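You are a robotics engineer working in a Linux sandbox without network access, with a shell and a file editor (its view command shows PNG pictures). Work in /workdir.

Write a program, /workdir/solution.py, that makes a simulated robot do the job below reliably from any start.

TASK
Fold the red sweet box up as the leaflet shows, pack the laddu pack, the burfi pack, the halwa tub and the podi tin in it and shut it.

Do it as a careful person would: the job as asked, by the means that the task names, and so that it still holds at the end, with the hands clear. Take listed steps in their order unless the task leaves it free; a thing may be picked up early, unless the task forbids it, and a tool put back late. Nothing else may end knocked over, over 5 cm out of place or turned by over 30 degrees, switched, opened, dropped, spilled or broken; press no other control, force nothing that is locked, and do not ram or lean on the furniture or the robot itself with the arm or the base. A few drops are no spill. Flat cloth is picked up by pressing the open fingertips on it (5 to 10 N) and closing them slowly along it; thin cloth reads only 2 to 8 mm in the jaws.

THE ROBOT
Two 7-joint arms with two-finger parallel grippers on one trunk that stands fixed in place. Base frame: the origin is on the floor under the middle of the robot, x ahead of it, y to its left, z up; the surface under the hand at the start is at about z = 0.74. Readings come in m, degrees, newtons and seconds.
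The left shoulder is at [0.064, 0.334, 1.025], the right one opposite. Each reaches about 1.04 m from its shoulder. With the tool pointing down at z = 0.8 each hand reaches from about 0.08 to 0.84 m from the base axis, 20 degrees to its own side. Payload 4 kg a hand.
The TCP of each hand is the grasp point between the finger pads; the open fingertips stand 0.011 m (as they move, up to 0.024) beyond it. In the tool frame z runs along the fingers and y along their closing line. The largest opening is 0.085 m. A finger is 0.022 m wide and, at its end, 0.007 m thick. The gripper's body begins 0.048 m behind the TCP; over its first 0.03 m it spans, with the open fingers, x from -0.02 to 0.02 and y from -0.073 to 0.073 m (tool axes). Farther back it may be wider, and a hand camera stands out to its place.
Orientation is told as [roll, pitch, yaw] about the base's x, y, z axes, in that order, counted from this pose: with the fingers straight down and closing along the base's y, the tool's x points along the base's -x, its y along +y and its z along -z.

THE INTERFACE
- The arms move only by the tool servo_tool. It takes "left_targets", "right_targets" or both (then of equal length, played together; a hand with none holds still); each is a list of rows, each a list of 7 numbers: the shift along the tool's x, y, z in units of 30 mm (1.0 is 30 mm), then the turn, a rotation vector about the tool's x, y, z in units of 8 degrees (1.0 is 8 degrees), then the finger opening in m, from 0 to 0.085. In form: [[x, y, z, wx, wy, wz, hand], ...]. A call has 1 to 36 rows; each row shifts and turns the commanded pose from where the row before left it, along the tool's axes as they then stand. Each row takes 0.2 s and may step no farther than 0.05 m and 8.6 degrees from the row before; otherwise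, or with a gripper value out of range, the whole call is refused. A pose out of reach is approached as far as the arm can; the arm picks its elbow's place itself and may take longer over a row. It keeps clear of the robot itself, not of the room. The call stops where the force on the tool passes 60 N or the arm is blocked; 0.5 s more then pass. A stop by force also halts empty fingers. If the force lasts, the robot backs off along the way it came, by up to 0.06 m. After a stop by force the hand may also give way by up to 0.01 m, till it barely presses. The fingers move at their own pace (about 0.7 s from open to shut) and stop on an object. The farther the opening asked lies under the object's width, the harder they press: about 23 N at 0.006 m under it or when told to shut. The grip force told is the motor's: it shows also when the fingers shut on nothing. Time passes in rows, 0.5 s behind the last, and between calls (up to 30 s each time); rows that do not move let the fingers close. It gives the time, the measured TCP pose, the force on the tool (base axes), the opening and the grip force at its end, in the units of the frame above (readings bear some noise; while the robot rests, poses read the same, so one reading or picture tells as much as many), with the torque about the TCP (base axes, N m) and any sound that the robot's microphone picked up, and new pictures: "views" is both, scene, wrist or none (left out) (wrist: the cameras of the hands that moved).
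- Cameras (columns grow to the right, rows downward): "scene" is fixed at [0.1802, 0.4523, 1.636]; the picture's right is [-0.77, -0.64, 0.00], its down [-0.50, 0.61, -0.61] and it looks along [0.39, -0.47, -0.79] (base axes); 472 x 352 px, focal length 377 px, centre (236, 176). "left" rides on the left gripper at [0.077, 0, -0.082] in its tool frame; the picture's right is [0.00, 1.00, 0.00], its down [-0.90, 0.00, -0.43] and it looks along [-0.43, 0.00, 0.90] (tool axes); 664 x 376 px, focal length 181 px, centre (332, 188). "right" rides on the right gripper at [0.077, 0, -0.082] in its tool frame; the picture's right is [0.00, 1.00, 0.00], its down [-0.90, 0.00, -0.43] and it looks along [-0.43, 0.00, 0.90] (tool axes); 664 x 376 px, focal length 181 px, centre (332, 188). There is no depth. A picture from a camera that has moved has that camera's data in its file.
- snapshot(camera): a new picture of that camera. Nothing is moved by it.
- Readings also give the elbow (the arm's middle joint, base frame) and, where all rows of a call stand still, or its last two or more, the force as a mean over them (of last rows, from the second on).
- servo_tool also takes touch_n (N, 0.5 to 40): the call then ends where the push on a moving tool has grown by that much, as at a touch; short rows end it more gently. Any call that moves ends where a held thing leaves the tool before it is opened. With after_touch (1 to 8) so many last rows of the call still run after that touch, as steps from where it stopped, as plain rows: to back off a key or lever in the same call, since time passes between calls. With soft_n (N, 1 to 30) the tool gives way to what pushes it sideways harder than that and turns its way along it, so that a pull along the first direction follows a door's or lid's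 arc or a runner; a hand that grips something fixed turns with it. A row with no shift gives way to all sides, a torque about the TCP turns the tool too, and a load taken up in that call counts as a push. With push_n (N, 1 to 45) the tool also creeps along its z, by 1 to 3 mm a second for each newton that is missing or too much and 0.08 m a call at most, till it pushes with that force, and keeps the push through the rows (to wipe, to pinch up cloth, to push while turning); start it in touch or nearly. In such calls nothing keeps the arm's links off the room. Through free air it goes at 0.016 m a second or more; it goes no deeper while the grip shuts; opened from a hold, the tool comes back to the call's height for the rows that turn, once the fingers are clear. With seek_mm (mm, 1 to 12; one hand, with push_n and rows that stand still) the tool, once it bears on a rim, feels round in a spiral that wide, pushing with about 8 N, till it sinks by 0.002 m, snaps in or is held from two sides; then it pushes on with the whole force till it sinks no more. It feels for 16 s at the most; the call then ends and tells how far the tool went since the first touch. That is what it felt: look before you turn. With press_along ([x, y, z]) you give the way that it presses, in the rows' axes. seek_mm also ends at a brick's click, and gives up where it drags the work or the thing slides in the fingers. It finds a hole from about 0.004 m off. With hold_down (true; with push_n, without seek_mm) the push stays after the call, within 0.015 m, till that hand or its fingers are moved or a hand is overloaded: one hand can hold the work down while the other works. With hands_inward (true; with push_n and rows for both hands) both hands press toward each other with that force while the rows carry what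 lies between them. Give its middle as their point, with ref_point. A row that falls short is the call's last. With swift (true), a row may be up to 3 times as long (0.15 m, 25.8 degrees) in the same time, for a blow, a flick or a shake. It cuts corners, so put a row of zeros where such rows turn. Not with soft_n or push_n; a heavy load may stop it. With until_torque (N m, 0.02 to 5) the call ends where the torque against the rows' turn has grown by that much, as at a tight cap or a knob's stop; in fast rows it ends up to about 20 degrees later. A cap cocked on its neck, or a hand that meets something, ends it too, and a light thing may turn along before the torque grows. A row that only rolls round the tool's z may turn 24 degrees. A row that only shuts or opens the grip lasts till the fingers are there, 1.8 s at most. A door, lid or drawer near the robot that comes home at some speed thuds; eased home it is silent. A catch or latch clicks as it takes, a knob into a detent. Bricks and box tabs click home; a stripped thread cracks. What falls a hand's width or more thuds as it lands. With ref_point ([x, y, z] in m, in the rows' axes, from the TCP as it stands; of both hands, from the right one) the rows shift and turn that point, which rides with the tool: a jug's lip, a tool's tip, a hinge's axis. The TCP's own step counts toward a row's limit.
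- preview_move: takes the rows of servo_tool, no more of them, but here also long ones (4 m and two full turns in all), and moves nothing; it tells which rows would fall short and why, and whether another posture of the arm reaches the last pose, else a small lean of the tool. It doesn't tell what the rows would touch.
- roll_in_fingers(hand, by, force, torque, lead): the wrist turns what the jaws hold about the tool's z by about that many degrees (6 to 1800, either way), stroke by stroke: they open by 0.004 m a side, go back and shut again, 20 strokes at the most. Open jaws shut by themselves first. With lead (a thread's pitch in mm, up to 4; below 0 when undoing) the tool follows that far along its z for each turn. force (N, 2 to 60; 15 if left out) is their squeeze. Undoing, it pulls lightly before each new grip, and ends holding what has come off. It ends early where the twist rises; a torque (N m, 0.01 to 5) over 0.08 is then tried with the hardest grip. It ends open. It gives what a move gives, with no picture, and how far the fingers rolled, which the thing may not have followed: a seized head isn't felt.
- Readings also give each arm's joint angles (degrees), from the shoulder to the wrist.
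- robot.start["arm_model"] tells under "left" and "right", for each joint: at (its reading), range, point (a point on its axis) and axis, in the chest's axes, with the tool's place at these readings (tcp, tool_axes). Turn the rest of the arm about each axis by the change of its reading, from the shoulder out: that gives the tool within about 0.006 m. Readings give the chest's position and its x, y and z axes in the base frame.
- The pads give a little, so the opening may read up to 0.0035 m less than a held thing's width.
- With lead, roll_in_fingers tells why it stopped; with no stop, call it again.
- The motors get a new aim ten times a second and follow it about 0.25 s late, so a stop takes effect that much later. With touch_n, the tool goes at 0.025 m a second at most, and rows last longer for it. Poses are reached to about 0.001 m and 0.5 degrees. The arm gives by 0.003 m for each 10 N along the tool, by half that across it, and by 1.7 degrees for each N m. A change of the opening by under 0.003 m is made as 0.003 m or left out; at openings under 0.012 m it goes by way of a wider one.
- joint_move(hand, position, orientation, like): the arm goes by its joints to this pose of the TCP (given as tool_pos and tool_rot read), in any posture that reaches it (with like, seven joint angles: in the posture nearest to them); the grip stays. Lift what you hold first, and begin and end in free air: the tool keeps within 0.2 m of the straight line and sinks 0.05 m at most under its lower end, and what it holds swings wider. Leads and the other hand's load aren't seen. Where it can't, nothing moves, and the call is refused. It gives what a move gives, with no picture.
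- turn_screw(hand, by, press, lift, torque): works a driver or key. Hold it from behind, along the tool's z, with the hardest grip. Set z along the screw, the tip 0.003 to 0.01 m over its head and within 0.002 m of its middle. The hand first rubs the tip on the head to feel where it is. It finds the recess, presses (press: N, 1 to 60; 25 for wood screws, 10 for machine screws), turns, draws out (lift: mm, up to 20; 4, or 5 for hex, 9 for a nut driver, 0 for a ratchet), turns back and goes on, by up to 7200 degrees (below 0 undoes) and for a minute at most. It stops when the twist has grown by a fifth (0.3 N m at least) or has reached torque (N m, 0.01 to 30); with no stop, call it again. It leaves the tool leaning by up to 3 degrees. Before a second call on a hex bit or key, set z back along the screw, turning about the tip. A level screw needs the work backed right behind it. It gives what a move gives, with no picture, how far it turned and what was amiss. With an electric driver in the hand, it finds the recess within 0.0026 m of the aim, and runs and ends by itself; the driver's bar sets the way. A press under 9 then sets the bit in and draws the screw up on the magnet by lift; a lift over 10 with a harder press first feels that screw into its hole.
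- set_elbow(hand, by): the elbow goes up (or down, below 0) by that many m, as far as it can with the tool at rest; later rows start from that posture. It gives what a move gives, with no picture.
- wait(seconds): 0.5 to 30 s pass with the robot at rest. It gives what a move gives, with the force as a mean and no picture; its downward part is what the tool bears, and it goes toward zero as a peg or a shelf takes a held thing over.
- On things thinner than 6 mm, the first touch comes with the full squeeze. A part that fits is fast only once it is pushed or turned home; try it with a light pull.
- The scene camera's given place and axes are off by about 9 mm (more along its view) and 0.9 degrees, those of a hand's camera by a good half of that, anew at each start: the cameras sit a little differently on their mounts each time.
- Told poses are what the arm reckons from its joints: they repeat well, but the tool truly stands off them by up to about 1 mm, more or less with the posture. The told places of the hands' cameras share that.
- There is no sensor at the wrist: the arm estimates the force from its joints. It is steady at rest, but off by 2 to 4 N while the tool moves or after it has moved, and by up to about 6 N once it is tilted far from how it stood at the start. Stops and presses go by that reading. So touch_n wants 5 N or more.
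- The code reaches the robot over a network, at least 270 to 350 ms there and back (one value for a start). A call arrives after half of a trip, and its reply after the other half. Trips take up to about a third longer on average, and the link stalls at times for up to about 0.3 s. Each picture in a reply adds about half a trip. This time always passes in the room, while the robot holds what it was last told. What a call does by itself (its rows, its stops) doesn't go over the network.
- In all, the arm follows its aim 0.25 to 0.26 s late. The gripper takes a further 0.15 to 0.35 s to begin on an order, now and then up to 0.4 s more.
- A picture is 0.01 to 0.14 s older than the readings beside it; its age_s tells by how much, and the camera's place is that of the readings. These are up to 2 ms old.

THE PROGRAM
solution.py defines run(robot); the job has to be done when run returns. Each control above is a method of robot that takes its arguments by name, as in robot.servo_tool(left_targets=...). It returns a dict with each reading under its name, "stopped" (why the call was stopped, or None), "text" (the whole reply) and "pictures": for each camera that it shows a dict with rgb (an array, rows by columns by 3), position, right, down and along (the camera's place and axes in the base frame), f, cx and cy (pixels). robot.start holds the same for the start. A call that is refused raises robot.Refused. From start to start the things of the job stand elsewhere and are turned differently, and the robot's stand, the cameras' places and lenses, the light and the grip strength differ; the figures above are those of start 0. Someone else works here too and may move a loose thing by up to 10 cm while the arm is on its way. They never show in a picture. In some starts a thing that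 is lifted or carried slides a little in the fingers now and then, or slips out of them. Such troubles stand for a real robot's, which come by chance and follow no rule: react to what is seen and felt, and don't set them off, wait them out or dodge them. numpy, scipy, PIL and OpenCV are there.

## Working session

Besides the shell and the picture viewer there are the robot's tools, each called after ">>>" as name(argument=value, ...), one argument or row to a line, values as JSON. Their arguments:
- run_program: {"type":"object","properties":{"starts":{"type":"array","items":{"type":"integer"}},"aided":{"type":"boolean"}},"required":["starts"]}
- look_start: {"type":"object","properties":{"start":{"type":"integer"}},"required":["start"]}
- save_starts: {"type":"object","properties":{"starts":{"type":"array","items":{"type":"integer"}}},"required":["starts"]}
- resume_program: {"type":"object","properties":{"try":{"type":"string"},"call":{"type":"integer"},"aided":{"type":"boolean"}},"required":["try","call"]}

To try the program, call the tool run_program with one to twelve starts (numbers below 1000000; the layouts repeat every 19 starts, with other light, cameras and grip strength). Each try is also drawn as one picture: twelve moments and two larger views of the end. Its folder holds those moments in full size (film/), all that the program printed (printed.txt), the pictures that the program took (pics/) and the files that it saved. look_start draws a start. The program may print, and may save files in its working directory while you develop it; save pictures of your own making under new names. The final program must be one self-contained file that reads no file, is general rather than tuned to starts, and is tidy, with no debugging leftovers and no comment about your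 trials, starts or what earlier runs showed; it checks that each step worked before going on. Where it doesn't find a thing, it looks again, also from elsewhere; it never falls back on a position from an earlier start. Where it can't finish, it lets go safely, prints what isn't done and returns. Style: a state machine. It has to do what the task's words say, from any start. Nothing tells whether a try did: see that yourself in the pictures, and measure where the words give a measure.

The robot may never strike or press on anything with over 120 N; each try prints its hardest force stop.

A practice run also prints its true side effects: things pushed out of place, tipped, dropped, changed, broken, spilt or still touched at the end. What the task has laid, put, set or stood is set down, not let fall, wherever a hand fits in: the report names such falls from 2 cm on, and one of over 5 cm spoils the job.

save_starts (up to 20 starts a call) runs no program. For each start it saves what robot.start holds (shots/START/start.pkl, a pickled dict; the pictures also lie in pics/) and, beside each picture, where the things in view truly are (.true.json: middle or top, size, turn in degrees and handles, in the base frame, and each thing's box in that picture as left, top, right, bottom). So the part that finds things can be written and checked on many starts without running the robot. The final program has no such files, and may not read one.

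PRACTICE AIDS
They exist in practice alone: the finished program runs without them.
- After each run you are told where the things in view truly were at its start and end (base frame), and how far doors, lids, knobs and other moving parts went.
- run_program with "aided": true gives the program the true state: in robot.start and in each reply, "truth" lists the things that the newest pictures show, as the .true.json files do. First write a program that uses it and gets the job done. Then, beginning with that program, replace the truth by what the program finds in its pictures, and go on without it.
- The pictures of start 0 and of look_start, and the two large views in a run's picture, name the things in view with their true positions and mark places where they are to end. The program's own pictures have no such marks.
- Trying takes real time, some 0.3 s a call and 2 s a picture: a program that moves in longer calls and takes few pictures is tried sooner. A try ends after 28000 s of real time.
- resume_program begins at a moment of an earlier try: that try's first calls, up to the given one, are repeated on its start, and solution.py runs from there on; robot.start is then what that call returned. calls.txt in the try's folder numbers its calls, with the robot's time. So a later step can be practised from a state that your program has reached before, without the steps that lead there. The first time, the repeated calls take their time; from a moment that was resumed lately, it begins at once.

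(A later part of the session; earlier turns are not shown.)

View /workdir/work/s.png

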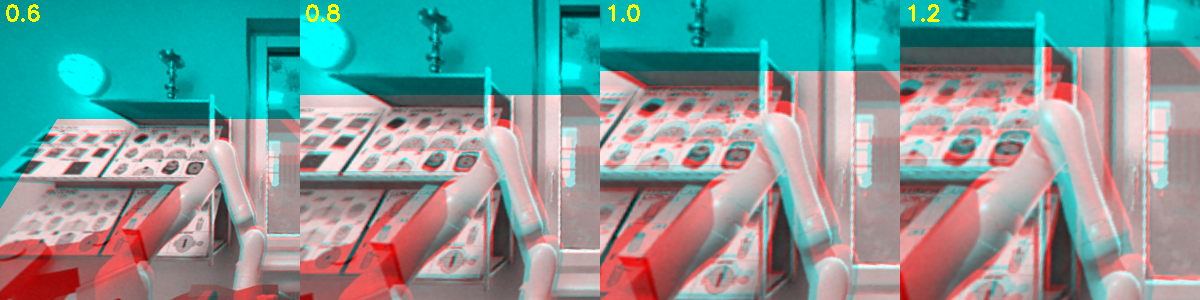

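```bash
cd /workdir; ls; ls src runs work; cat src/core.py
```

```text
pics
runs
shots
solution.py
src
start0
work
runs:
002_start12
003_start2
004_start2
005_start2
006_start2
007_start2
008_start2
009_start2
010_start2
011_start12
012_start1
013_start1
014_start2
015_start2
016_start2
017_start2
018_start2
019_start2

src:
core.py
dbg.py
model.py
old
st.py
t5.py
t6.py
t7.py
t8.py
t9.py

work:
close.png
g1.py
geo.py
grip.py
leaf.png
lefts.png
maps.png
ov.py
r1.png
s.png
scenes.png
sheet.py
vis.py
import math
import re
from collections import namedtuple

import cv2
import numpy as np
from scipy.optimize import least_squares
from scipy.spatial.transform import Rotation

X, Y, Z = np.eye(3)
TOOL_DOWN = np.diag([-1.0, 1.0, -1.0])
HANDS = ("left", "right")
SIDE = {"left": 1, "right": -1}
SHOULDER_X, SHOULDER_Y = 62.0, 332.0
OPEN = 85.0


def vec(*values):
    return np.array(values, float)


def sind(angle):
    return np.sin(np.radians(angle))


def cosd(angle):
    return np.cos(np.radians(angle))


def wrap(angle):
    return (angle + 180.0) % 360.0 - 180.0


def turn(rotvec_deg):
    return Rotation.from_rotvec(np.asarray(rotvec_deg, float), degrees=True).as_matrix()


def tip_reach(opening):
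    """How far the fingertips stand beyond the TCP at this opening."""
    link = 57.15
    swing = sind(-5.85) + opening / 2 / link
    return 24.0 - link * (cosd(5.85) - math.sqrt(1 - swing * swing))


def attitude_matrix(attitude):
    """Tool axes for (yaw, lean of the wrist toward +x, lean toward +y), in degrees."""
    yaw, lean_x, lean_y = attitude
    return turn((-lean_y, lean_x, 0)) @ turn(Z * yaw) @ TOOL_DOWN


def matrix_attitude(axes):
    up = -axes[:, 2]
    side = math.hypot(up[0], up[1])
    lean = up[:2] * math.degrees(math.atan2(side, up[2])) / max(side, 1e-9)
    flat = turn((-lean[1], lean[0], 0)).T @ axes @ TOOL_DOWN
    return vec(math.degrees(math.atan2(flat[1, 0], flat[0, 0])), *lean)


class Frame:
    """An upright frame on the table: origin in base mm, yaw in degrees."""

    def __init__(self, x, y, z, yaw):
        self.origin, self.yaw = vec(x, y, z), yaw
        self.axes = turn(Z * yaw)

    def to_base(self, points):
        return np.asarray(points, float) @ self.axes.T + self.origin

    def to_local(self, points):
        return (np.asarray(points, float) - self.origin) @ self.axes

    def attitude(self, attitude):
        return vec(attitude[0] + self.yaw, *(self.axes[:2, :2] @ np.asarray(attitude[1:], float)))

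    def way(self, tip=None, attitude=None, opening=None, speed=None):
        return Way(None if tip is None else self.to_base(tip),
                   None if attitude is None else self.attitude(attitude), opening, speed)


# A waypoint of the point between the fingertips; None keeps the value before. Speed is in mm a row.
Way = namedtuple("Way", "tip attitude opening speed", defaults=(None,) * 4)
STILL = Way()


class Arms:
    """Turns waypoints into servo rows and keeps track of each hand's commanded pose."""

    ROW_SHIFT, ROW_TURN, MAX_ROWS = 47.0, 8.3, 36

    def __init__(self, robot):
        self.robot = robot
        self.reading = dict(robot.start)
        self.aim = {}
        for hand in HANDS:
            self.resync(hand, opening=min(OPEN, self.gap(hand)))

    def note(self, reply):
        self.reading.update(reply)

    def gap(self, hand):
        return 1000 * self.reading[hand + "_opening"]

    def force(self, hand):
        return vec(*self.reading[hand + "_ft_force"])

    def pose(self, hand):
        axes = Rotation.from_euler("xyz", self.reading[hand + "_tool_rot"], degrees=True).as_matrix()
        return 1000 * vec(*self.reading[hand + "_tool_pos"]), axes @ TOOL_DOWN

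    def tip(self, hand):
        place, axes = self.pose(hand)
        return place + axes[:, 2] * tip_reach(min(OPEN, self.gap(hand)))

    def resync(self, hand, opening=None):
        """Takes the measured pose as the commanded one; its yaw is counted as the last joint is wound."""
        place, axes = self.pose(hand)
        opening = self.aim[hand].opening if opening is None else opening
        attitude = matrix_attitude(axes)
        bearing = math.degrees(math.atan2(place[1] - SIDE[hand] * SHOULDER_Y, place[0] - SHOULDER_X))
        wound = 180 + bearing - SIDE[hand] * self.reading[hand + "_joint angles"][6]
        attitude[0] = wound + wrap(attitude[0] - wound)
        self.aim[hand] = Way(place + axes[:, 2] * tip_reach(opening), attitude, opening)

    def _steps(self, paths):
        """Cuts the hands' paths into waypoints, one for each row, that run together."""
        now = {hand: self.aim[hand] for hand in paths}
        steps = {hand: [] for hand in paths}
        for i in range(max(map(len, paths.values()))):
            goal, count = {}, 1
            for hand, path in paths.items():
                way, old = path[i] if i < len(path) else STILL, now[hand]
                new = goal[hand] = Way(*(a if b is None else np.asarray(b, float) for a, b in zip(old[:3], way)))
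                shift = np.linalg.norm(new.tip - old.tip)
                swing = np.linalg.norm(new.attitude - old.attitude)
                grow = abs(tip_reach(new.opening) - tip_reach(old.opening))
                count = max(count, math.ceil(shift / (way.speed or self.ROW_SHIFT)), math.ceil(swing / self.ROW_TURN),
                            math.ceil((shift + grow + 0.42 * swing) / self.ROW_SHIFT))
            for hand in paths:
                for share in np.arange(1, count + 1) / count:
                    steps[hand].append(Way(*(a + (b - a) * share for a, b in zip(now[hand][:3], goal[hand]))))
            now = goal
        return steps

    @staticmethod
    def _rows(start, steps):
        rows = []
        for old, new in zip([start] + steps, steps):
            axes, new_axes = attitude_matrix(old.attitude), attitude_matrix(new.attitude)
            shift = new.tip - new_axes[:, 2] * tip_reach(new.opening) - old.tip + axes[:, 2] * tip_reach(old.opening)
            swing = Rotation.from_matrix(axes.T @ new_axes).as_rotvec(degrees=True)
            rows.append([*map(float, axes.T @ shift / 30), *map(float, swing / 8), float(new.opening) / 1000])
        return rows

    def move(self, left=None, right=None, **options):
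        """Plays the paths. Returns why the motion was stopped or fell short, or None."""
        steps = self._steps({hand: path for hand, path in zip(HANDS, (left, right)) if path})
        for first in range(0, len(next(iter(steps.values()))), self.MAX_ROWS):
            part = {hand: ways[first:first + self.MAX_ROWS] for hand, ways in steps.items()}
            rows = {hand + "_targets": self._rows(self.aim[hand], ways) for hand, ways in part.items()}
            self.note(self.robot.servo_tool(**rows, **options))
            trouble = self.reading["stopped"] or ("out of reach" if "out of reach" in self.reading["text"] else None)
            row = re.search(r"stopped in row (\d+)", self.reading["text"])
            for hand, ways in part.items():
                self.aim[hand] = ways[min(int(row[1]), len(ways)) - 1 if row else -1]
                if trouble or "push_n" in options:
                    self.resync(hand)
            if trouble:
                return trouble
        return None

    def go(self, hand, *path, **options):
        return self.move(**{hand: path}, **options)

    def reach(self, hand, *path):
        """Follows a path that ends in free air, and corrects the hand's pose there. Tells whether it arrived."""
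        trouble = self.go(hand, *path)
        goal = Way(*(next((way[i] for way in path[::-1] if way[i] is not None), self.aim[hand][i]) for i in range(3)))
        for _ in range(3):
            if trouble and "reach" not in trouble and "left the tool" not in trouble:
                return False
            aimed = self.aim[hand]
            self.resync(hand)
            if (np.linalg.norm(self.aim[hand].tip - goal.tip) < 1.3
                    and np.linalg.norm(self.aim[hand].attitude - goal.attitude) < 1.0):
                self.aim[hand] = aimed
                return True
            trouble = self.go(hand, goal, STILL)
        return False

    def touch(self, hand, shift, newtons=6):
        """Feels along the shift. Returns where the fingertips met something, or None."""
        stopped = self.go(hand, Way(self.aim[hand].tip + shift), touch_n=newtons)
        return self.tip(hand) if stopped else None

    def press(self, hand, newtons, *path, keep=False):
        """Presses straight down with this force, along the path if there is one."""
        down = attitude_matrix(self.aim[hand].attitude).T @ -Z
        options = dict(hold_down=True) if keep else {}
        return self.go(hand, *(path or (STILL,) * 3), push_n=newtons, press_along=list(map(float, down)), **options)

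    def wait(self, seconds):
        self.note(self.robot.wait(seconds=seconds))

    def unwind(self, hand, tip, yaw):
        """Goes by the joints to an upright pose with the elbow up."""
        bearing = math.degrees(math.atan2(tip[1] - SIDE[hand] * SHOULDER_Y, tip[0] - SHOULDER_X))
        like = [-SIDE[hand] * bearing, 25, 0, 85, 0, 70, SIDE[hand] * (180 + bearing - yaw)]
        place = tip + Z * tip_reach(self.aim[hand].opening)
        self.note(self.robot.joint_move(hand=hand, position=list(map(float, place / 1000)),
                                        orientation=[0.0, 0.0, float(wrap(yaw))], like=like))
        self.resync(hand)
```

```bash
cd /workdir; cat src/model.py src/dbg.py src/st.py src/t8.py
```

```text
# ---------------------------------------------------------------- the box
# Box frame: origin under the middle of the base, u toward the lid, v to the left. All sizes in mm.
CARD = 2.8
# A panel's outline in the flat blank, the panel that it hangs on, a point of their crease and the way out from it.
Panel = namedtuple("Panel", "outline parent crease out")


def _panels():
    def whole(half):
        return [*half, *((u, -v) for u, v in half[::-1])]

    panels = {
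        "base": Panel(whole([(-59, 98.5), (59, 98.5)]), None, None, None),
        "front": Panel(whole([(-59, 95.5), (-114, 95.5), (-114, 10.5), (-107, 7), (-104, 0)]), "base", (-59, 0), (-1, 0)),
        "back": Panel(whole([(59, 95.5), (114, 95.5)]), "base", (59, 0), (1, 0)),
        "lid": Panel(whole([(114, 87), (228, 87)]), "back", (114, 0), (1, 0)),
        "tuck": Panel(whole([(228, 84), (256, 84), (268, 78), (276, 64)]), "lid", (228, 0), (1, 0)),
    }
    for hand, side in SIDE.items():
        def add(name, outline, parent, crease):
            panels[f"{hand} {name}"] = Panel([(u, side * v) for u, v in outline], parent, (0, side * crease), (0, side))

        ear = [(62, 95), (111, 95), (109, 128), (98, 149), (67, 149), (62, 144)]
        add("front ear", [(-u, v) for u, v in ear], "front", 95)
        add("back ear", ear, "back", 95)
        add("outer", [(-60, 98.5), (60, 98.5), (60, 153.5), (-60, 153.5)], "base", 98.5)
        add("top", [(-57, 153.5), (57, 153.5), (57, 160), (-57, 160)], f"{hand} outer", 153.5)
        add("inner", [(-57, 160), (57, 160), (54, 214), (-54, 214)], f"{hand} top", 160)
        add("wing", [(116, 87), (226, 87), (210, 133), (168, 133), (146, 123), (124, 106)], "lid", 87)
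    return panels


PANELS = _panels()


def placements(angles):
    """For each panel the rotation and shift that take a point of the flat blank to its folded place."""
    placed = {}
    for name, panel in PANELS.items():
        if panel.parent is None:
            placed[name] = np.eye(3), np.zeros(3)
            continue
        fold = turn(np.cross(vec(*panel.out, 0), Z) * angles.get(name, 0.0))
        crease = vec(*panel.crease, CARD / 2)
        axes, shift = placed[panel.parent]
        placed[name] = axes @ fold, axes @ (crease - fold @ crease) + shift
    return placed


# ---------------------------------------------------------------- development aids
np.set_printoptions(precision=1, suppress=True, linewidth=200)


class Dev(Arms):
    def __init__(s, robot):
        s.ang = {}; s.things = {}; s.n = 0
        super().__init__(robot)
        s.note(robot.start); s.n = 0
        if 'red sweet box' not in s.things: s.snap('scene', 'left', 'right')
        s.F = s.true_frame()

    def note(s, r):
        super().note(r); s.n += 1
        for t in r.get('truth') or []:
            s.things[t['name']] = t
            if 'now' in t: s.ang[t['name'][14:]] = t['now']
        extra = [l for l in r['text'].split('\n') if not l.startswith(('clock', 'left_', 'right_', 'chest', 'left joints', 'right joints', 'stops so far', 'taken', 'hardest press')) and 'as much as was asked' not in l and 'touch' not in l[:60] and 'left the tool' not in l]
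        if extra: print(f'   !{s.n}', ' | '.join(extra)[:220])

    def true_frame(s):
        b = s.things['red sweet box']
        return Frame(b['centre'][0] * 1000, b['centre'][1] * 1000, 740, wrap(b['yaw'] + 90))

    def show(s, tag, h):
        F = s.F
        print(f"#{s.n} {tag} {h[0]} tip", F.to_local(s.tip(h)), 'aim', F.to_local(s.aim[h].tip), 'F', s.force(h) @ F.axes, 'g %.1f' % s.gap(h))

    def joints(s, tag):
        print(tag, [s.reading[h + '_joint angles'] for h in HANDS])

    def snap(s, *cams):
        for c in cams: s.note(s.robot.snapshot(camera=c))

    def look(s, tag, *cams, reframe=False):
        s.ang = {}
        s.snap(*cams)
        short = lambda n: ''.join(w[0] for w in n.split()).upper() if n != 'lid' else 'lid'
        b = s.things['red sweet box']
        print(f'#{s.n}', tag, 'box', s.F.to_local(np.array(b['centre']) * 1000), 'yaw %.0f' % wrap(b['yaw'] + 90 - s.F.yaw), 'tilt', b['tilt'], ' '.join(f'{short(k)}={v:.0f}' for k, v in sorted(s.ang.items()) if abs(v) > 0.5))
        if reframe: s.F = s.true_frame()

    def W(s, *a, **k): return s.F.way(*a, **k)

    def hold(s, h, at, att, n=40, above=90, ease=0.0):
        s.reach(h, s.W((*at, above), att, 0), s.W((*at, 14)))
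        s.touch(h, -Z * 16)
        side = s.F.axes @ vec(*att[1:], 0) * ease * n / 1000
        s.press(h, n, STILL, STILL, STILL, Way(s.aim[h].tip + side, speed=2), STILL, STILL, keep=True)
        s.show('hold', h)

    def release(s, h, up=100):
        s.reach(h, Way(s.aim[h].tip + Z * 25, speed=12), Way(s.aim[h].tip + Z * up))

    def drag(s, h, target, at=(10, 0), att=(180, 0, 0), n=12, speed=15):
        s.reach(h, s.W((*at, 90), att, OPEN), s.W((*at, 12)))
        s.touch(h, -Z * 20)
        s.press(h, n)
        for i in range(4):
            z = s.aim[h].tip[2] - 740
            if not s.press(h, n, target.way((*at, z), att, speed=speed), STILL): break
        s.release(h)
        s.F = target; s.look(f'dragged {n} {speed}', h, reframe=True)

def at(F, point, att, x=0.0, y=0.0, opening=None, speed=None):
    """The waypoint that puts the spot (x, y) of the fingertips' plane at this point of the frame."""
    return F.way(vec(*point) - attitude_matrix(att) @ vec(x, y, 0), att, opening, speed)

def spot(A, h, x=0.0, y=0.0):
    return A.F.to_local(A.tip(h) + A.pose(h)[1] @ vec(x, y, 0))

def arc(centre, out, r, a):
    return vec(*centre) + vec(*out, 0) * r * cosd(a) + Z * r * sind(a)

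def find_edge(A, h, edge, out, att, x, y, opening):
    F = A.F
    start = vec(*edge, 0) + vec(*out, 0) * 8
    A.reach(h, at(F, start + Z * 60, att, x, y, opening), at(F, start + Z * 8, att, x, y))
    A.touch(h, -Z * 14, 5)
    start[2] = spot(A, h, x, y)[2] + 0.3
    A.reach(h, at(F, start, att, x, y))
    A.touch(h, F.axes @ vec(*out, 0) * -16, 5)
    A.show('edge', h); print('   spot', spot(A, h, x, y))
    return spot(A, h, x, y)

def back_wall(A):
    F = A.F; h = 'left'; U = (1, 0)
    A.hold('right', (-42, 0), (360, 0, -25), 30)
    att = (270, 5, 0)
    p = find_edge(A, h, (276, 20), U, att, 0, 42.5, OPEN)
    hinge = p - X * 217
    path = [at(F, arc(hinge, U, 217, a) - X * 4.5, att, 0, 42.5, speed=2 if a == 0 else None) for a in (0, 1, 2, 4, 7, 10, 14, 18, 22)]
    H = hinge + vec(53.8, 0, 11.4)
    path += [at(F, arc(H, U, 162, a) - vec(pre, 0, low), att, 0, 42.5) for a, pre, low in ((31, 4, 0), (36, 4, 0), (41, 4, 1), (46, 3, 3), (51, 2, 7), (56, 0, 12), (64, 0, 17), (72, 0, 20))]
    A.go(h, *path, STILL); A.show('lift', h); A.look('', h)
    tip = F.to_local(A.aim[h].tip)
    A.go(h, A.W(tip, (270, 0, 0)), A.W(opening=0), STILL, STILL, STILL); A.show('grip', h); A.look('', h, 'scene')
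    def pull(bw, lid): return A.W(arc(arc((59, 20, 1.4), U, 55, bw), U, 114, lid) + Z * 13, speed=10)
    A.go(h, pull(20, 90), pull(40, 92), pull(60, 96), pull(80, 105), STILL); A.show('pull', h); A.look('', h, 'scene')
    A.wait(2)
    A.go(h, pull(60, 96), pull(45, 88), A.W(opening=60), STILL, STILL, STILL, STILL); A.show('open', h)
    A.reach(h, A.W((120, 20, 230)), A.W((190, 25, 200), (180, 30, 8), 0)); A.look('free', h, 'scene')
    att = (180, 30, 8)
    A.go(h, at(F, (160, 25, 120), att, -11), at(F, (112, 25, 70), att, -11, speed=15), at(F, (112, 25, 20), att, -11, speed=15), STILL); A.show('down', h); A.look('', h, 'scene')
    def push(a, r=44): return at(F, arc((59, 25, 1.4), U, r, a) + vec(sind(a), 0, -cosd(a)) * 1.4, att, -11, speed=8)
    for aa in ((35, 50, 65), (80, 95), (110, 120), (130, 140), (150,)):
        A.go(h, *[push(a) for a in aa], STILL); A.show(f'over {aa}', h); A.look('', h, 'scene')
    A.wait(6)
    att = (180, 40, 8)
    A.go(h, push(130), push(110), push(90), STILL); A.show('back', h); A.look('', h, 'scene')
    A.reach(h, at(F, (100, 25, 45), att, -11), at(F, (130, 170, 60), att, -11), at(F, (130, 190, 200), (180, 0, 10))); A.look('free', h, 'scene')
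    A.show('holder', 'right')
    A.release('right', 200)
    A.look('free', h, 'scene', 'right')


def front_wall(A, pre=8.0):
    F = A.F; h = 'left'; U = (-1, 0); V = 45
    A.reach(h, A.W((-135, 100, 150), (180, 0, 12), 0))
    A.reach('right', A.W((15, -110, 200), (360, 0, -30), 0))
    A.hold('right', (15, 5), (360, 0, -30), 40, ease=6)
    att = (180, 0, 12)
    p = find_edge(A, h, (-114, V), U, att, 11, 8, 0)
    hinge = p + X * 55
    path = [at(F, arc(hinge, U, 55, a) + X * pre, att, 11, 8, speed=2 if a == 0 else None) for a in (0, 3, 7, 12, 18, 25, 32)]
    A.go(h, *path, STILL); A.show('lift', h); A.show('', 'right'); A.look('', h)
    path = [at(F, hinge + vec(-u, 0, z), att, 11, 8, speed=8) for u, z, att in ((36, 33, att), (31, 34, att), (20, 35, (180, 0, 16)), (-1, 38, (180, -3, 20)))]
    A.go(h, *path, STILL); A.show('up', h); A.look('', h)
    att = (180, -5, 22)
    def push(a, r=44): return at(F, arc(hinge + Z * 1.4, U, r, a) + vec(-sind(a), 0, -cosd(a)) * 1.4, att, 11, 8, speed=8)
    for aa in ((105, 120, 135), (147,)):
        A.go(h, *[push(a) for a in aa], STILL); A.show(f'over {aa}', h); A.look('', h)
    A.wait(6)
    A.go(h, push(130), push(110), push(90), push(70), push(55))
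    A.reach(h, A.W((-110, 110, 80)))
    A.look('free', h)
    A.release('right', 100)

def ear_way(F, side, end, wall, a, att, r=38, z=24):
    out = vec(end * cosd(wall), 0, sind(wall)); n = vec(-end * sind(wall), 0, cosd(wall))
    hinge = vec(end * 59, side * 95, 1.4) + out * z
    d = side * Y * cosd(a) + n * sind(a); m = -side * Y * sind(a) + n * cosd(a)
    R = attitude_matrix(att); sup = 11 * abs(R[:, 0] @ m) + 8 * abs(R[:, 1] @ m)
    return F.way(hinge + d * r - m * (sup + 1.4), att, 0, 12)

def ear(A, h, end, top=140, wall=79):
    F = A.F; side = SIDE[h]; yaw = 180 + 90 * side
    def att(a): return (yaw, 0, side * 15) if end < 0 else (yaw, np.interp(a, (0, 45, 90, 135), (0, -5, -15, -22)), side * np.interp(a, (0, 45, 90, 135), (40, 35, 25, 15)))
    W = lambda a, **k: ear_way(F, side, end, wall, a, att(a), **k)
    first = W(-25)
    A.reach(h, Way(first.tip + F.axes @ vec(0, side * (70 if end > 0 else 0), 70), first.attitude, 0), Way(first.tip + F.axes @ vec(0, side * (45 if end > 0 else 0), 15)), first)
    A.go(h, *[W(a) for a in range(-10, 91, 20)], STILL); A.show('ear 90', h); A.look('', h)
    A.go(h, *[W(a) for a in (*range(105, top, 15), top)], STILL); A.show('ear top', h); A.look('', h)
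    A.wait(5)
    A.go(h, *[W(a) for a in range(top - 20, 45, -20)], W(45))
    A.reach(h, Way(A.aim[h].tip + F.axes @ vec(0, side * 30, 20)), A.W((0, side * 200, 110)))
    A.look('ear free', h)

def run(robot):
    A = Dev(robot)
    A.reach('right', Way((350, -50, 980), (360, 0, -15), 0))
    A.reach('left', A.W((0, 210, 200), (270, 0, 0), OPEN))
    A.drag('left', Frame(495, 250, 740, 0), at=(0, 187), att=(270, 0, 0), speed=12)
    front_wall(A)
    A.hold('right', (0, -30), (360, 0, -22), 25, ease=6)
    ear(A, 'left', -1); ear(A, 'left', 1)
    A.release('right', 120)
    A.reach('right', A.W((-70, -190, 150), (360, 0, -15))); A.reach('right', A.W((-70, -190, 150), (90, 0, -15)))
    A.reach('left', A.W((0, 80, 170), (0, 0, 20)))
    A.hold('left', (0, 10), (0, 0, 20), 25, ease=6)
    ear(A, 'right', -1); ear(A, 'right', 1)
    A.release('left', 120); A.look('end', 'left', 'right', 'scene')
```

```bash
cd /workdir; cat work/vis.py work/sheet.py work/geo.py work/g1.py; tail -30 runs/018_start2/printed.txt; ls runs/018_start2 runs/018_start2/film
```

```text
import numpy as np, cv2, json
from PIL import Image
def load(path):
    d=json.load(open(path.replace('.png','.json')))
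    d={k:(np.array(v) if isinstance(v,list) else v) for k,v in d.items()}
    d['rgb']=np.array(Image.open(path).convert('RGB')); return d
def proj(c,P):
    q=np.asarray(P,float)-c['position']; z=q@c['along']
    return np.stack([c['cx']+c['f']*(q@c['right'])/z, c['cy']+c['f']*(q@c['down'])/z],-1)
def rect(c,x0,x1,y0,y1,z,res):
    xs=np.arange(x1,x0,-res); ys=np.arange(y1,y0,-res)
    P=np.stack([*np.meshgrid(xs,ys,indexing='ij'),np.full((len(xs),len(ys)),z)],-1)
    uv=(proj(c,P)-0.5).astype(np.float32)
    return cv2.remap(c['rgb'],uv[...,0],uv[...,1],cv2.INTER_CUBIC)
import sys
from PIL import Image
def sheet(paths,out,cols=2,scale=1.0,crop=None):
    ims=[Image.open(p).convert('RGB') for p in paths]
    if crop: ims=[i.crop(crop) for i in ims]
    ims=[i.resize((int(i.width*scale),int(i.height*scale)),Image.LANCZOS) for i in ims]
    w=max(i.width for i in ims);h=max(i.height for i in ims)
    S=Image.new('RGB',(w*cols,h*((len(ims)+cols-1)//cols)))
    for k,i in enumerate(ims): S.paste(i,(k%cols*w,k//cols*h))
    S.save(out)
if __name__=='__main__':
    sheet(sys.argv[3:],'/workdir/work/s.png',int(sys.argv[1]),float(sys.argv[2]))
import sys, json; sys.path.insert(0,'/workdir/work')
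exec(open('/workdir/src/core.py').read()+open('/workdir/src/model.py').read())
np.set_printoptions(precision=1, suppress=True, linewidth=200)
def boxpts(x,y,h,step=3):
    g=[np.linspace(a,b,max(2,int(abs(b-a)/step)+1)) for a,b in (x,y,h)]
    P=np.stack(np.meshgrid(*g,indexing='ij'),-1); m=np.ones(P.shape[:3],bool); m[1:-1,1:-1,1:-1]=False
    return P[m]
def rod(a,b,r,xh):
    return np.vstack([boxpts((-xh,xh),(p[0]-r,p[0]+r),(p[1]-r,p[1]+r),5) for p in np.linspace(a,b,9)])
def gripper(w):
    d=24-tip_reach(w); parts={}
    for s,n in ((1,'+'),(-1,'-')):
        m=np.array([1,s,1])
        parts['pad'+n]=boxpts((-11,11),(w/2,w/2+8),(0,36),2)*m
        parts['knuckle'+n]=np.vstack([boxpts((-14,14),(w/2+1,w/2+33),(38,52)),rod((w/2+26,45),(56+w/9,85+w/9),5,14),rod((w/2+8,46),(13,102-d),4,20)])*m
    parts['palm']=boxpts((-15,15),(-30,30),(71-d,95-d),4)
    a=np.linspace(0,6.28,40)
    parts['body']=np.array([(r*np.cos(t),r*np.sin(t),h) for h,r in [(h,min(40,20+(h-78+d))) for h in np.arange(80-d,330,6)] for t in a])
    parts['cam']=np.vstack([boxpts((62,107),(-21,21),(103-d,137-d),4),boxpts((40,62),(-15,15),(125-d,148-d),4)])
    parts['sbox']=boxpts((-56,-35),(-20,20),(100-d,142-d),4)
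    parts['vision']=boxpts((30,88),(-46,46),(170-d,205-d),5)
    return {k:v*[1,1,-1] for k,v in parts.items()}
def posed(tip,att,w):
    R=attitude_matrix(att); return {k:v@R.T+tip for k,v in gripper(w).items()}
def dist(P,name,pl):
    R,t=pl[name]; q=(P-t)@R; o=np.array(PANELS[name].outline,float)
    a,b=o,np.roll(o,-1,0); e=b-a
    s=np.clip(((q[:,None,:2]-a)*e).sum(-1)/np.maximum((e*e).sum(-1),1e-9),0,1)
    de=np.linalg.norm(q[:,None,:2]-a-s[...,None]*e,axis=-1).min(1)
    c=((a[:,1]>q[:,None,1])!=(b[:,1]>q[:,None,1]))&(q[:,None,0]<a[:,0]+(q[:,None,1]-a[:,1])*e[:,0]/np.where(e[:,1]==0,1e-9,e[:,1]))
    de[c.sum(1)%2==1]=0
    return np.hypot(de,np.maximum(abs(q[:,2]-1.4)-1.4,0)).min()
def short(n): return ''.join(w[0] for w in n.split()).upper() if ' ' in n else n
def check(tag,way,angles,w=0,lim=10,other=None):
    w=w if way.opening is None else way.opening
    G=posed(np.array(way.tip,float),way.attitude,w); pl=placements(angles); out=[]
    for k,P in G.items():
        for n in PANELS:
            d=dist(P,n,pl)
            if d<lim: out.append(f'{k}/{short(n)} {d:.0f}')
        if P[:,2].min()<3: out.append(f'{k}/table {P[:,2].min():.0f}')
    if other is not None:
        from scipy.spatial import cKDTree
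        O=posed(np.array(other.tip,float),other.attitude,other.opening or 0)
        T=cKDTree(np.vstack(list(O.values()))); out.append('| hands %.0f'%T.query(np.vstack(list(G.values())))[0].min())
    print(tag,np.array(way.tip,float),tuple(way.attitude),' '.join(out))
def draw(items,path='/workdir/work/s.png',S=1.3):
    rows=[]
    for ways,angles in items:
        pl=placements(angles); row=[]
        for i,j,sx,o in ((0,2,1,(200,280)),(1,2,-1,(220,280)),(1,0,-1,(220,180))):
            im=np.full((int(300*S),int(440*S),3),255,np.uint8)
            px=lambda P:np.int32(np.stack([(o[0]+sx*P[:,i])*S,(o[1]-P[:,j])*S],-1))
            for way,col in zip(ways,((0,0,200),(0,140,0))):
                for P in posed(np.array(way.tip,float),way.attitude,way.opening or 0).values():
                    for p in px(P): cv2.circle(im,tuple(map(int,p)),0,col)
            for n,p in PANELS.items():
                R,t=pl[n]; cv2.polylines(im,[px(np.array([(*q,1.4) for q in p.outline])@R.T+t)],True,(220,0,0),1)
            row.append(im)
        rows.append(np.hstack(row))
    from PIL import Image; Image.fromarray(np.vstack(rows)).save(path)
def at(point, att, x=0.0, y=0.0, opening=0): return Way(vec(*point)-attitude_matrix(att)@vec(x,y,0),att,opening)
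def arc(centre,out,r,a): return vec(*centre)+vec(*out,0)*r*cosd(a)+Z*r*sind(a)
from geo import *
B=dict(back=79,lid=-12,tuck=-6)
H=Way((20,0,3.3),(360,0,-28),0)
check('holder',H,B)
for a,att in ((0,(180,0,0)),(60,(180,0,5)),(90,(180,-5,15)),(140,(180,-10,20))):
    p=arc((-59,32,1.4),(-1,0),55 if a<60 else 44,a)
    check(f'front {a}',at(p,att,11),dict(B,front=a),other=H)
check('holder',H,dict(B,front=140))
def ear_way(side,end,wall,a,att,r=38,z=24):
    out=vec(end*cosd(wall),0,sind(wall)); n=vec(-end*sind(wall),0,cosd(wall))
    hinge=vec(end*59,side*95,1.4)+out*z
    d=side*Y*cosd(a)+n*sind(a); m=-side*Y*sind(a)+n*cosd(a)
    R=attitude_matrix(att); sup=11*abs(R[:,0]@m)+8*abs(R[:,1]@m)
    return Way(hinge+d*r-m*(sup+1.4),att,0)
B['front']=79
for H in (Way((0,-30,3.3),(360,0,-25),0),):
  check('holder',H,B)
  for a,att in ((-20,(270,0,15)),(0,(270,0,15)),(45,(270,0,15)),(90,(270,0,15)),(135,(270,0,15))):
    check(f'LFE {a}',ear_way(1,-1,79,a,att),{**B,'left front ear':max(a,0)},other=H)
  B['left front ear']=76
  for a,att in ((-20,(270,0,40)),(0,(270,0,40)),(45,(270,-5,35)),(90,(270,-15,25)),(135,(270,-22,15))):
    check(f'LBE {a}',ear_way(1,1,79,a,att),{**B,'left back ear':max(a,0)},other=H)
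B['left back ear']=76
for H in (Way((0,10,3.3),(360,0,20),0),Way((0,0,3.3),(360,0,25),0),Way((0,30,3.3),(360,0,10),0)): check('holder left',H,B)
#69 hold l tip [-0.5 10.6  3.1] aim [-0.5 10.6  3.1] F [-3.1 -1.2 24.6] g 0.0
   !70 hardest press of base, trunk or arm so far: 67 N
   !71 hardest press of base, trunk or arm so far: 67 N
   !72 hardest press of base, trunk or arm so far: 67 N
   !73 hardest press of base, trunk or arm so far: 67 N
#73 ear 90 r tip [ -26.  -106.4   31.4] aim [ -26.3 -107.    32.2] F [ 1.3 -0.6 -1.1] g 0.0
#74  box [-0.6  1.9  1. ] yaw 0 tilt 0 BW=73 FW=1 LBE=82 lid=-11 RBE=-1
   !75 hardest press of base, trunk or arm so far: 67 N
#75 ear top r tip [-28.8 -74.   31.4] aim [-29.2 -74.8  31.6] F [ 1.9 -1.  -0.2] g 0.0
#76  box [-0.6  1.9  1. ] yaw 0 tilt 0 BW=73 FW=1 LBE=82 lid=-11 RBE=-1
   !77 hardest press of base, trunk or arm so far: 67 N
   !78 hardest press of base, trunk or arm so far: 67 N
   !79 hardest press of base, trunk or arm so far: 67 N
   !80 hardest press of base, trunk or arm so far: 67 N
#81 ear free box [-0.6  1.9  1. ] yaw 0 tilt 0 BW=73 FW=1 LBE=82 lid=-11
   !82 hardest press of base, trunk or arm so far: 67 N
   !83 hardest press of base, trunk or arm so far: 67 N
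#83 ear 90 r tip [  26.2 -106.6   32.5] aim [  26.3 -106.8   32.2] F [ 1.  -0.9  0.9] g 0.0
#84  box [-0.6  1.9  1. ] yaw 0 tilt 0 BW=84 FW=1 LBE=82 RBE=86
   !85 hardest press of base, trunk or arm so far: 67 N
#85 ear top r tip [ 30.2 -73.6  31.3] aim [ 30.3 -73.8  31.4] F [-0.9  0.2  0.9] g 0.0
#86  box [-0.6  1.9  1. ] yaw 0 tilt 0 BW=77 FW=1 LBE=82 lid=-11 RBE=136
   !87 hardest press of base, trunk or arm so far: 67 N
   !88 hardest press of base, trunk or arm so far: 67 N
   !89 hardest press of base, trunk or arm so far: 67 N
   !90 hardest press of base, trunk or arm so far: 67 N
#91 ear free box [-0.6  1.9  1. ] yaw 0 tilt 0 BW=74 FW=1 LBE=82 lid=-11 RBE=79
   !92 hardest press of base, trunk or arm so far: 67 N
   !93 hardest press of base, trunk or arm so far: 67 N
#96 end box [-0.6  1.9  1. ] yaw 0 tilt 0 BW=74 LBE=82 lid=-11 RBE=79 TF=-6
runs/018_start2:
calls.txt
film
film.png
pics
printed.txt
solution.py

runs/018_start2/film:
00_56s.png
01_70s.png
02_93s.png
03_105s.png
04_130s.png
05_145s.png
06_174s.png
07_197s.png
08_232s.png
09_262s.png
10_322s.png
11_333s.png
```

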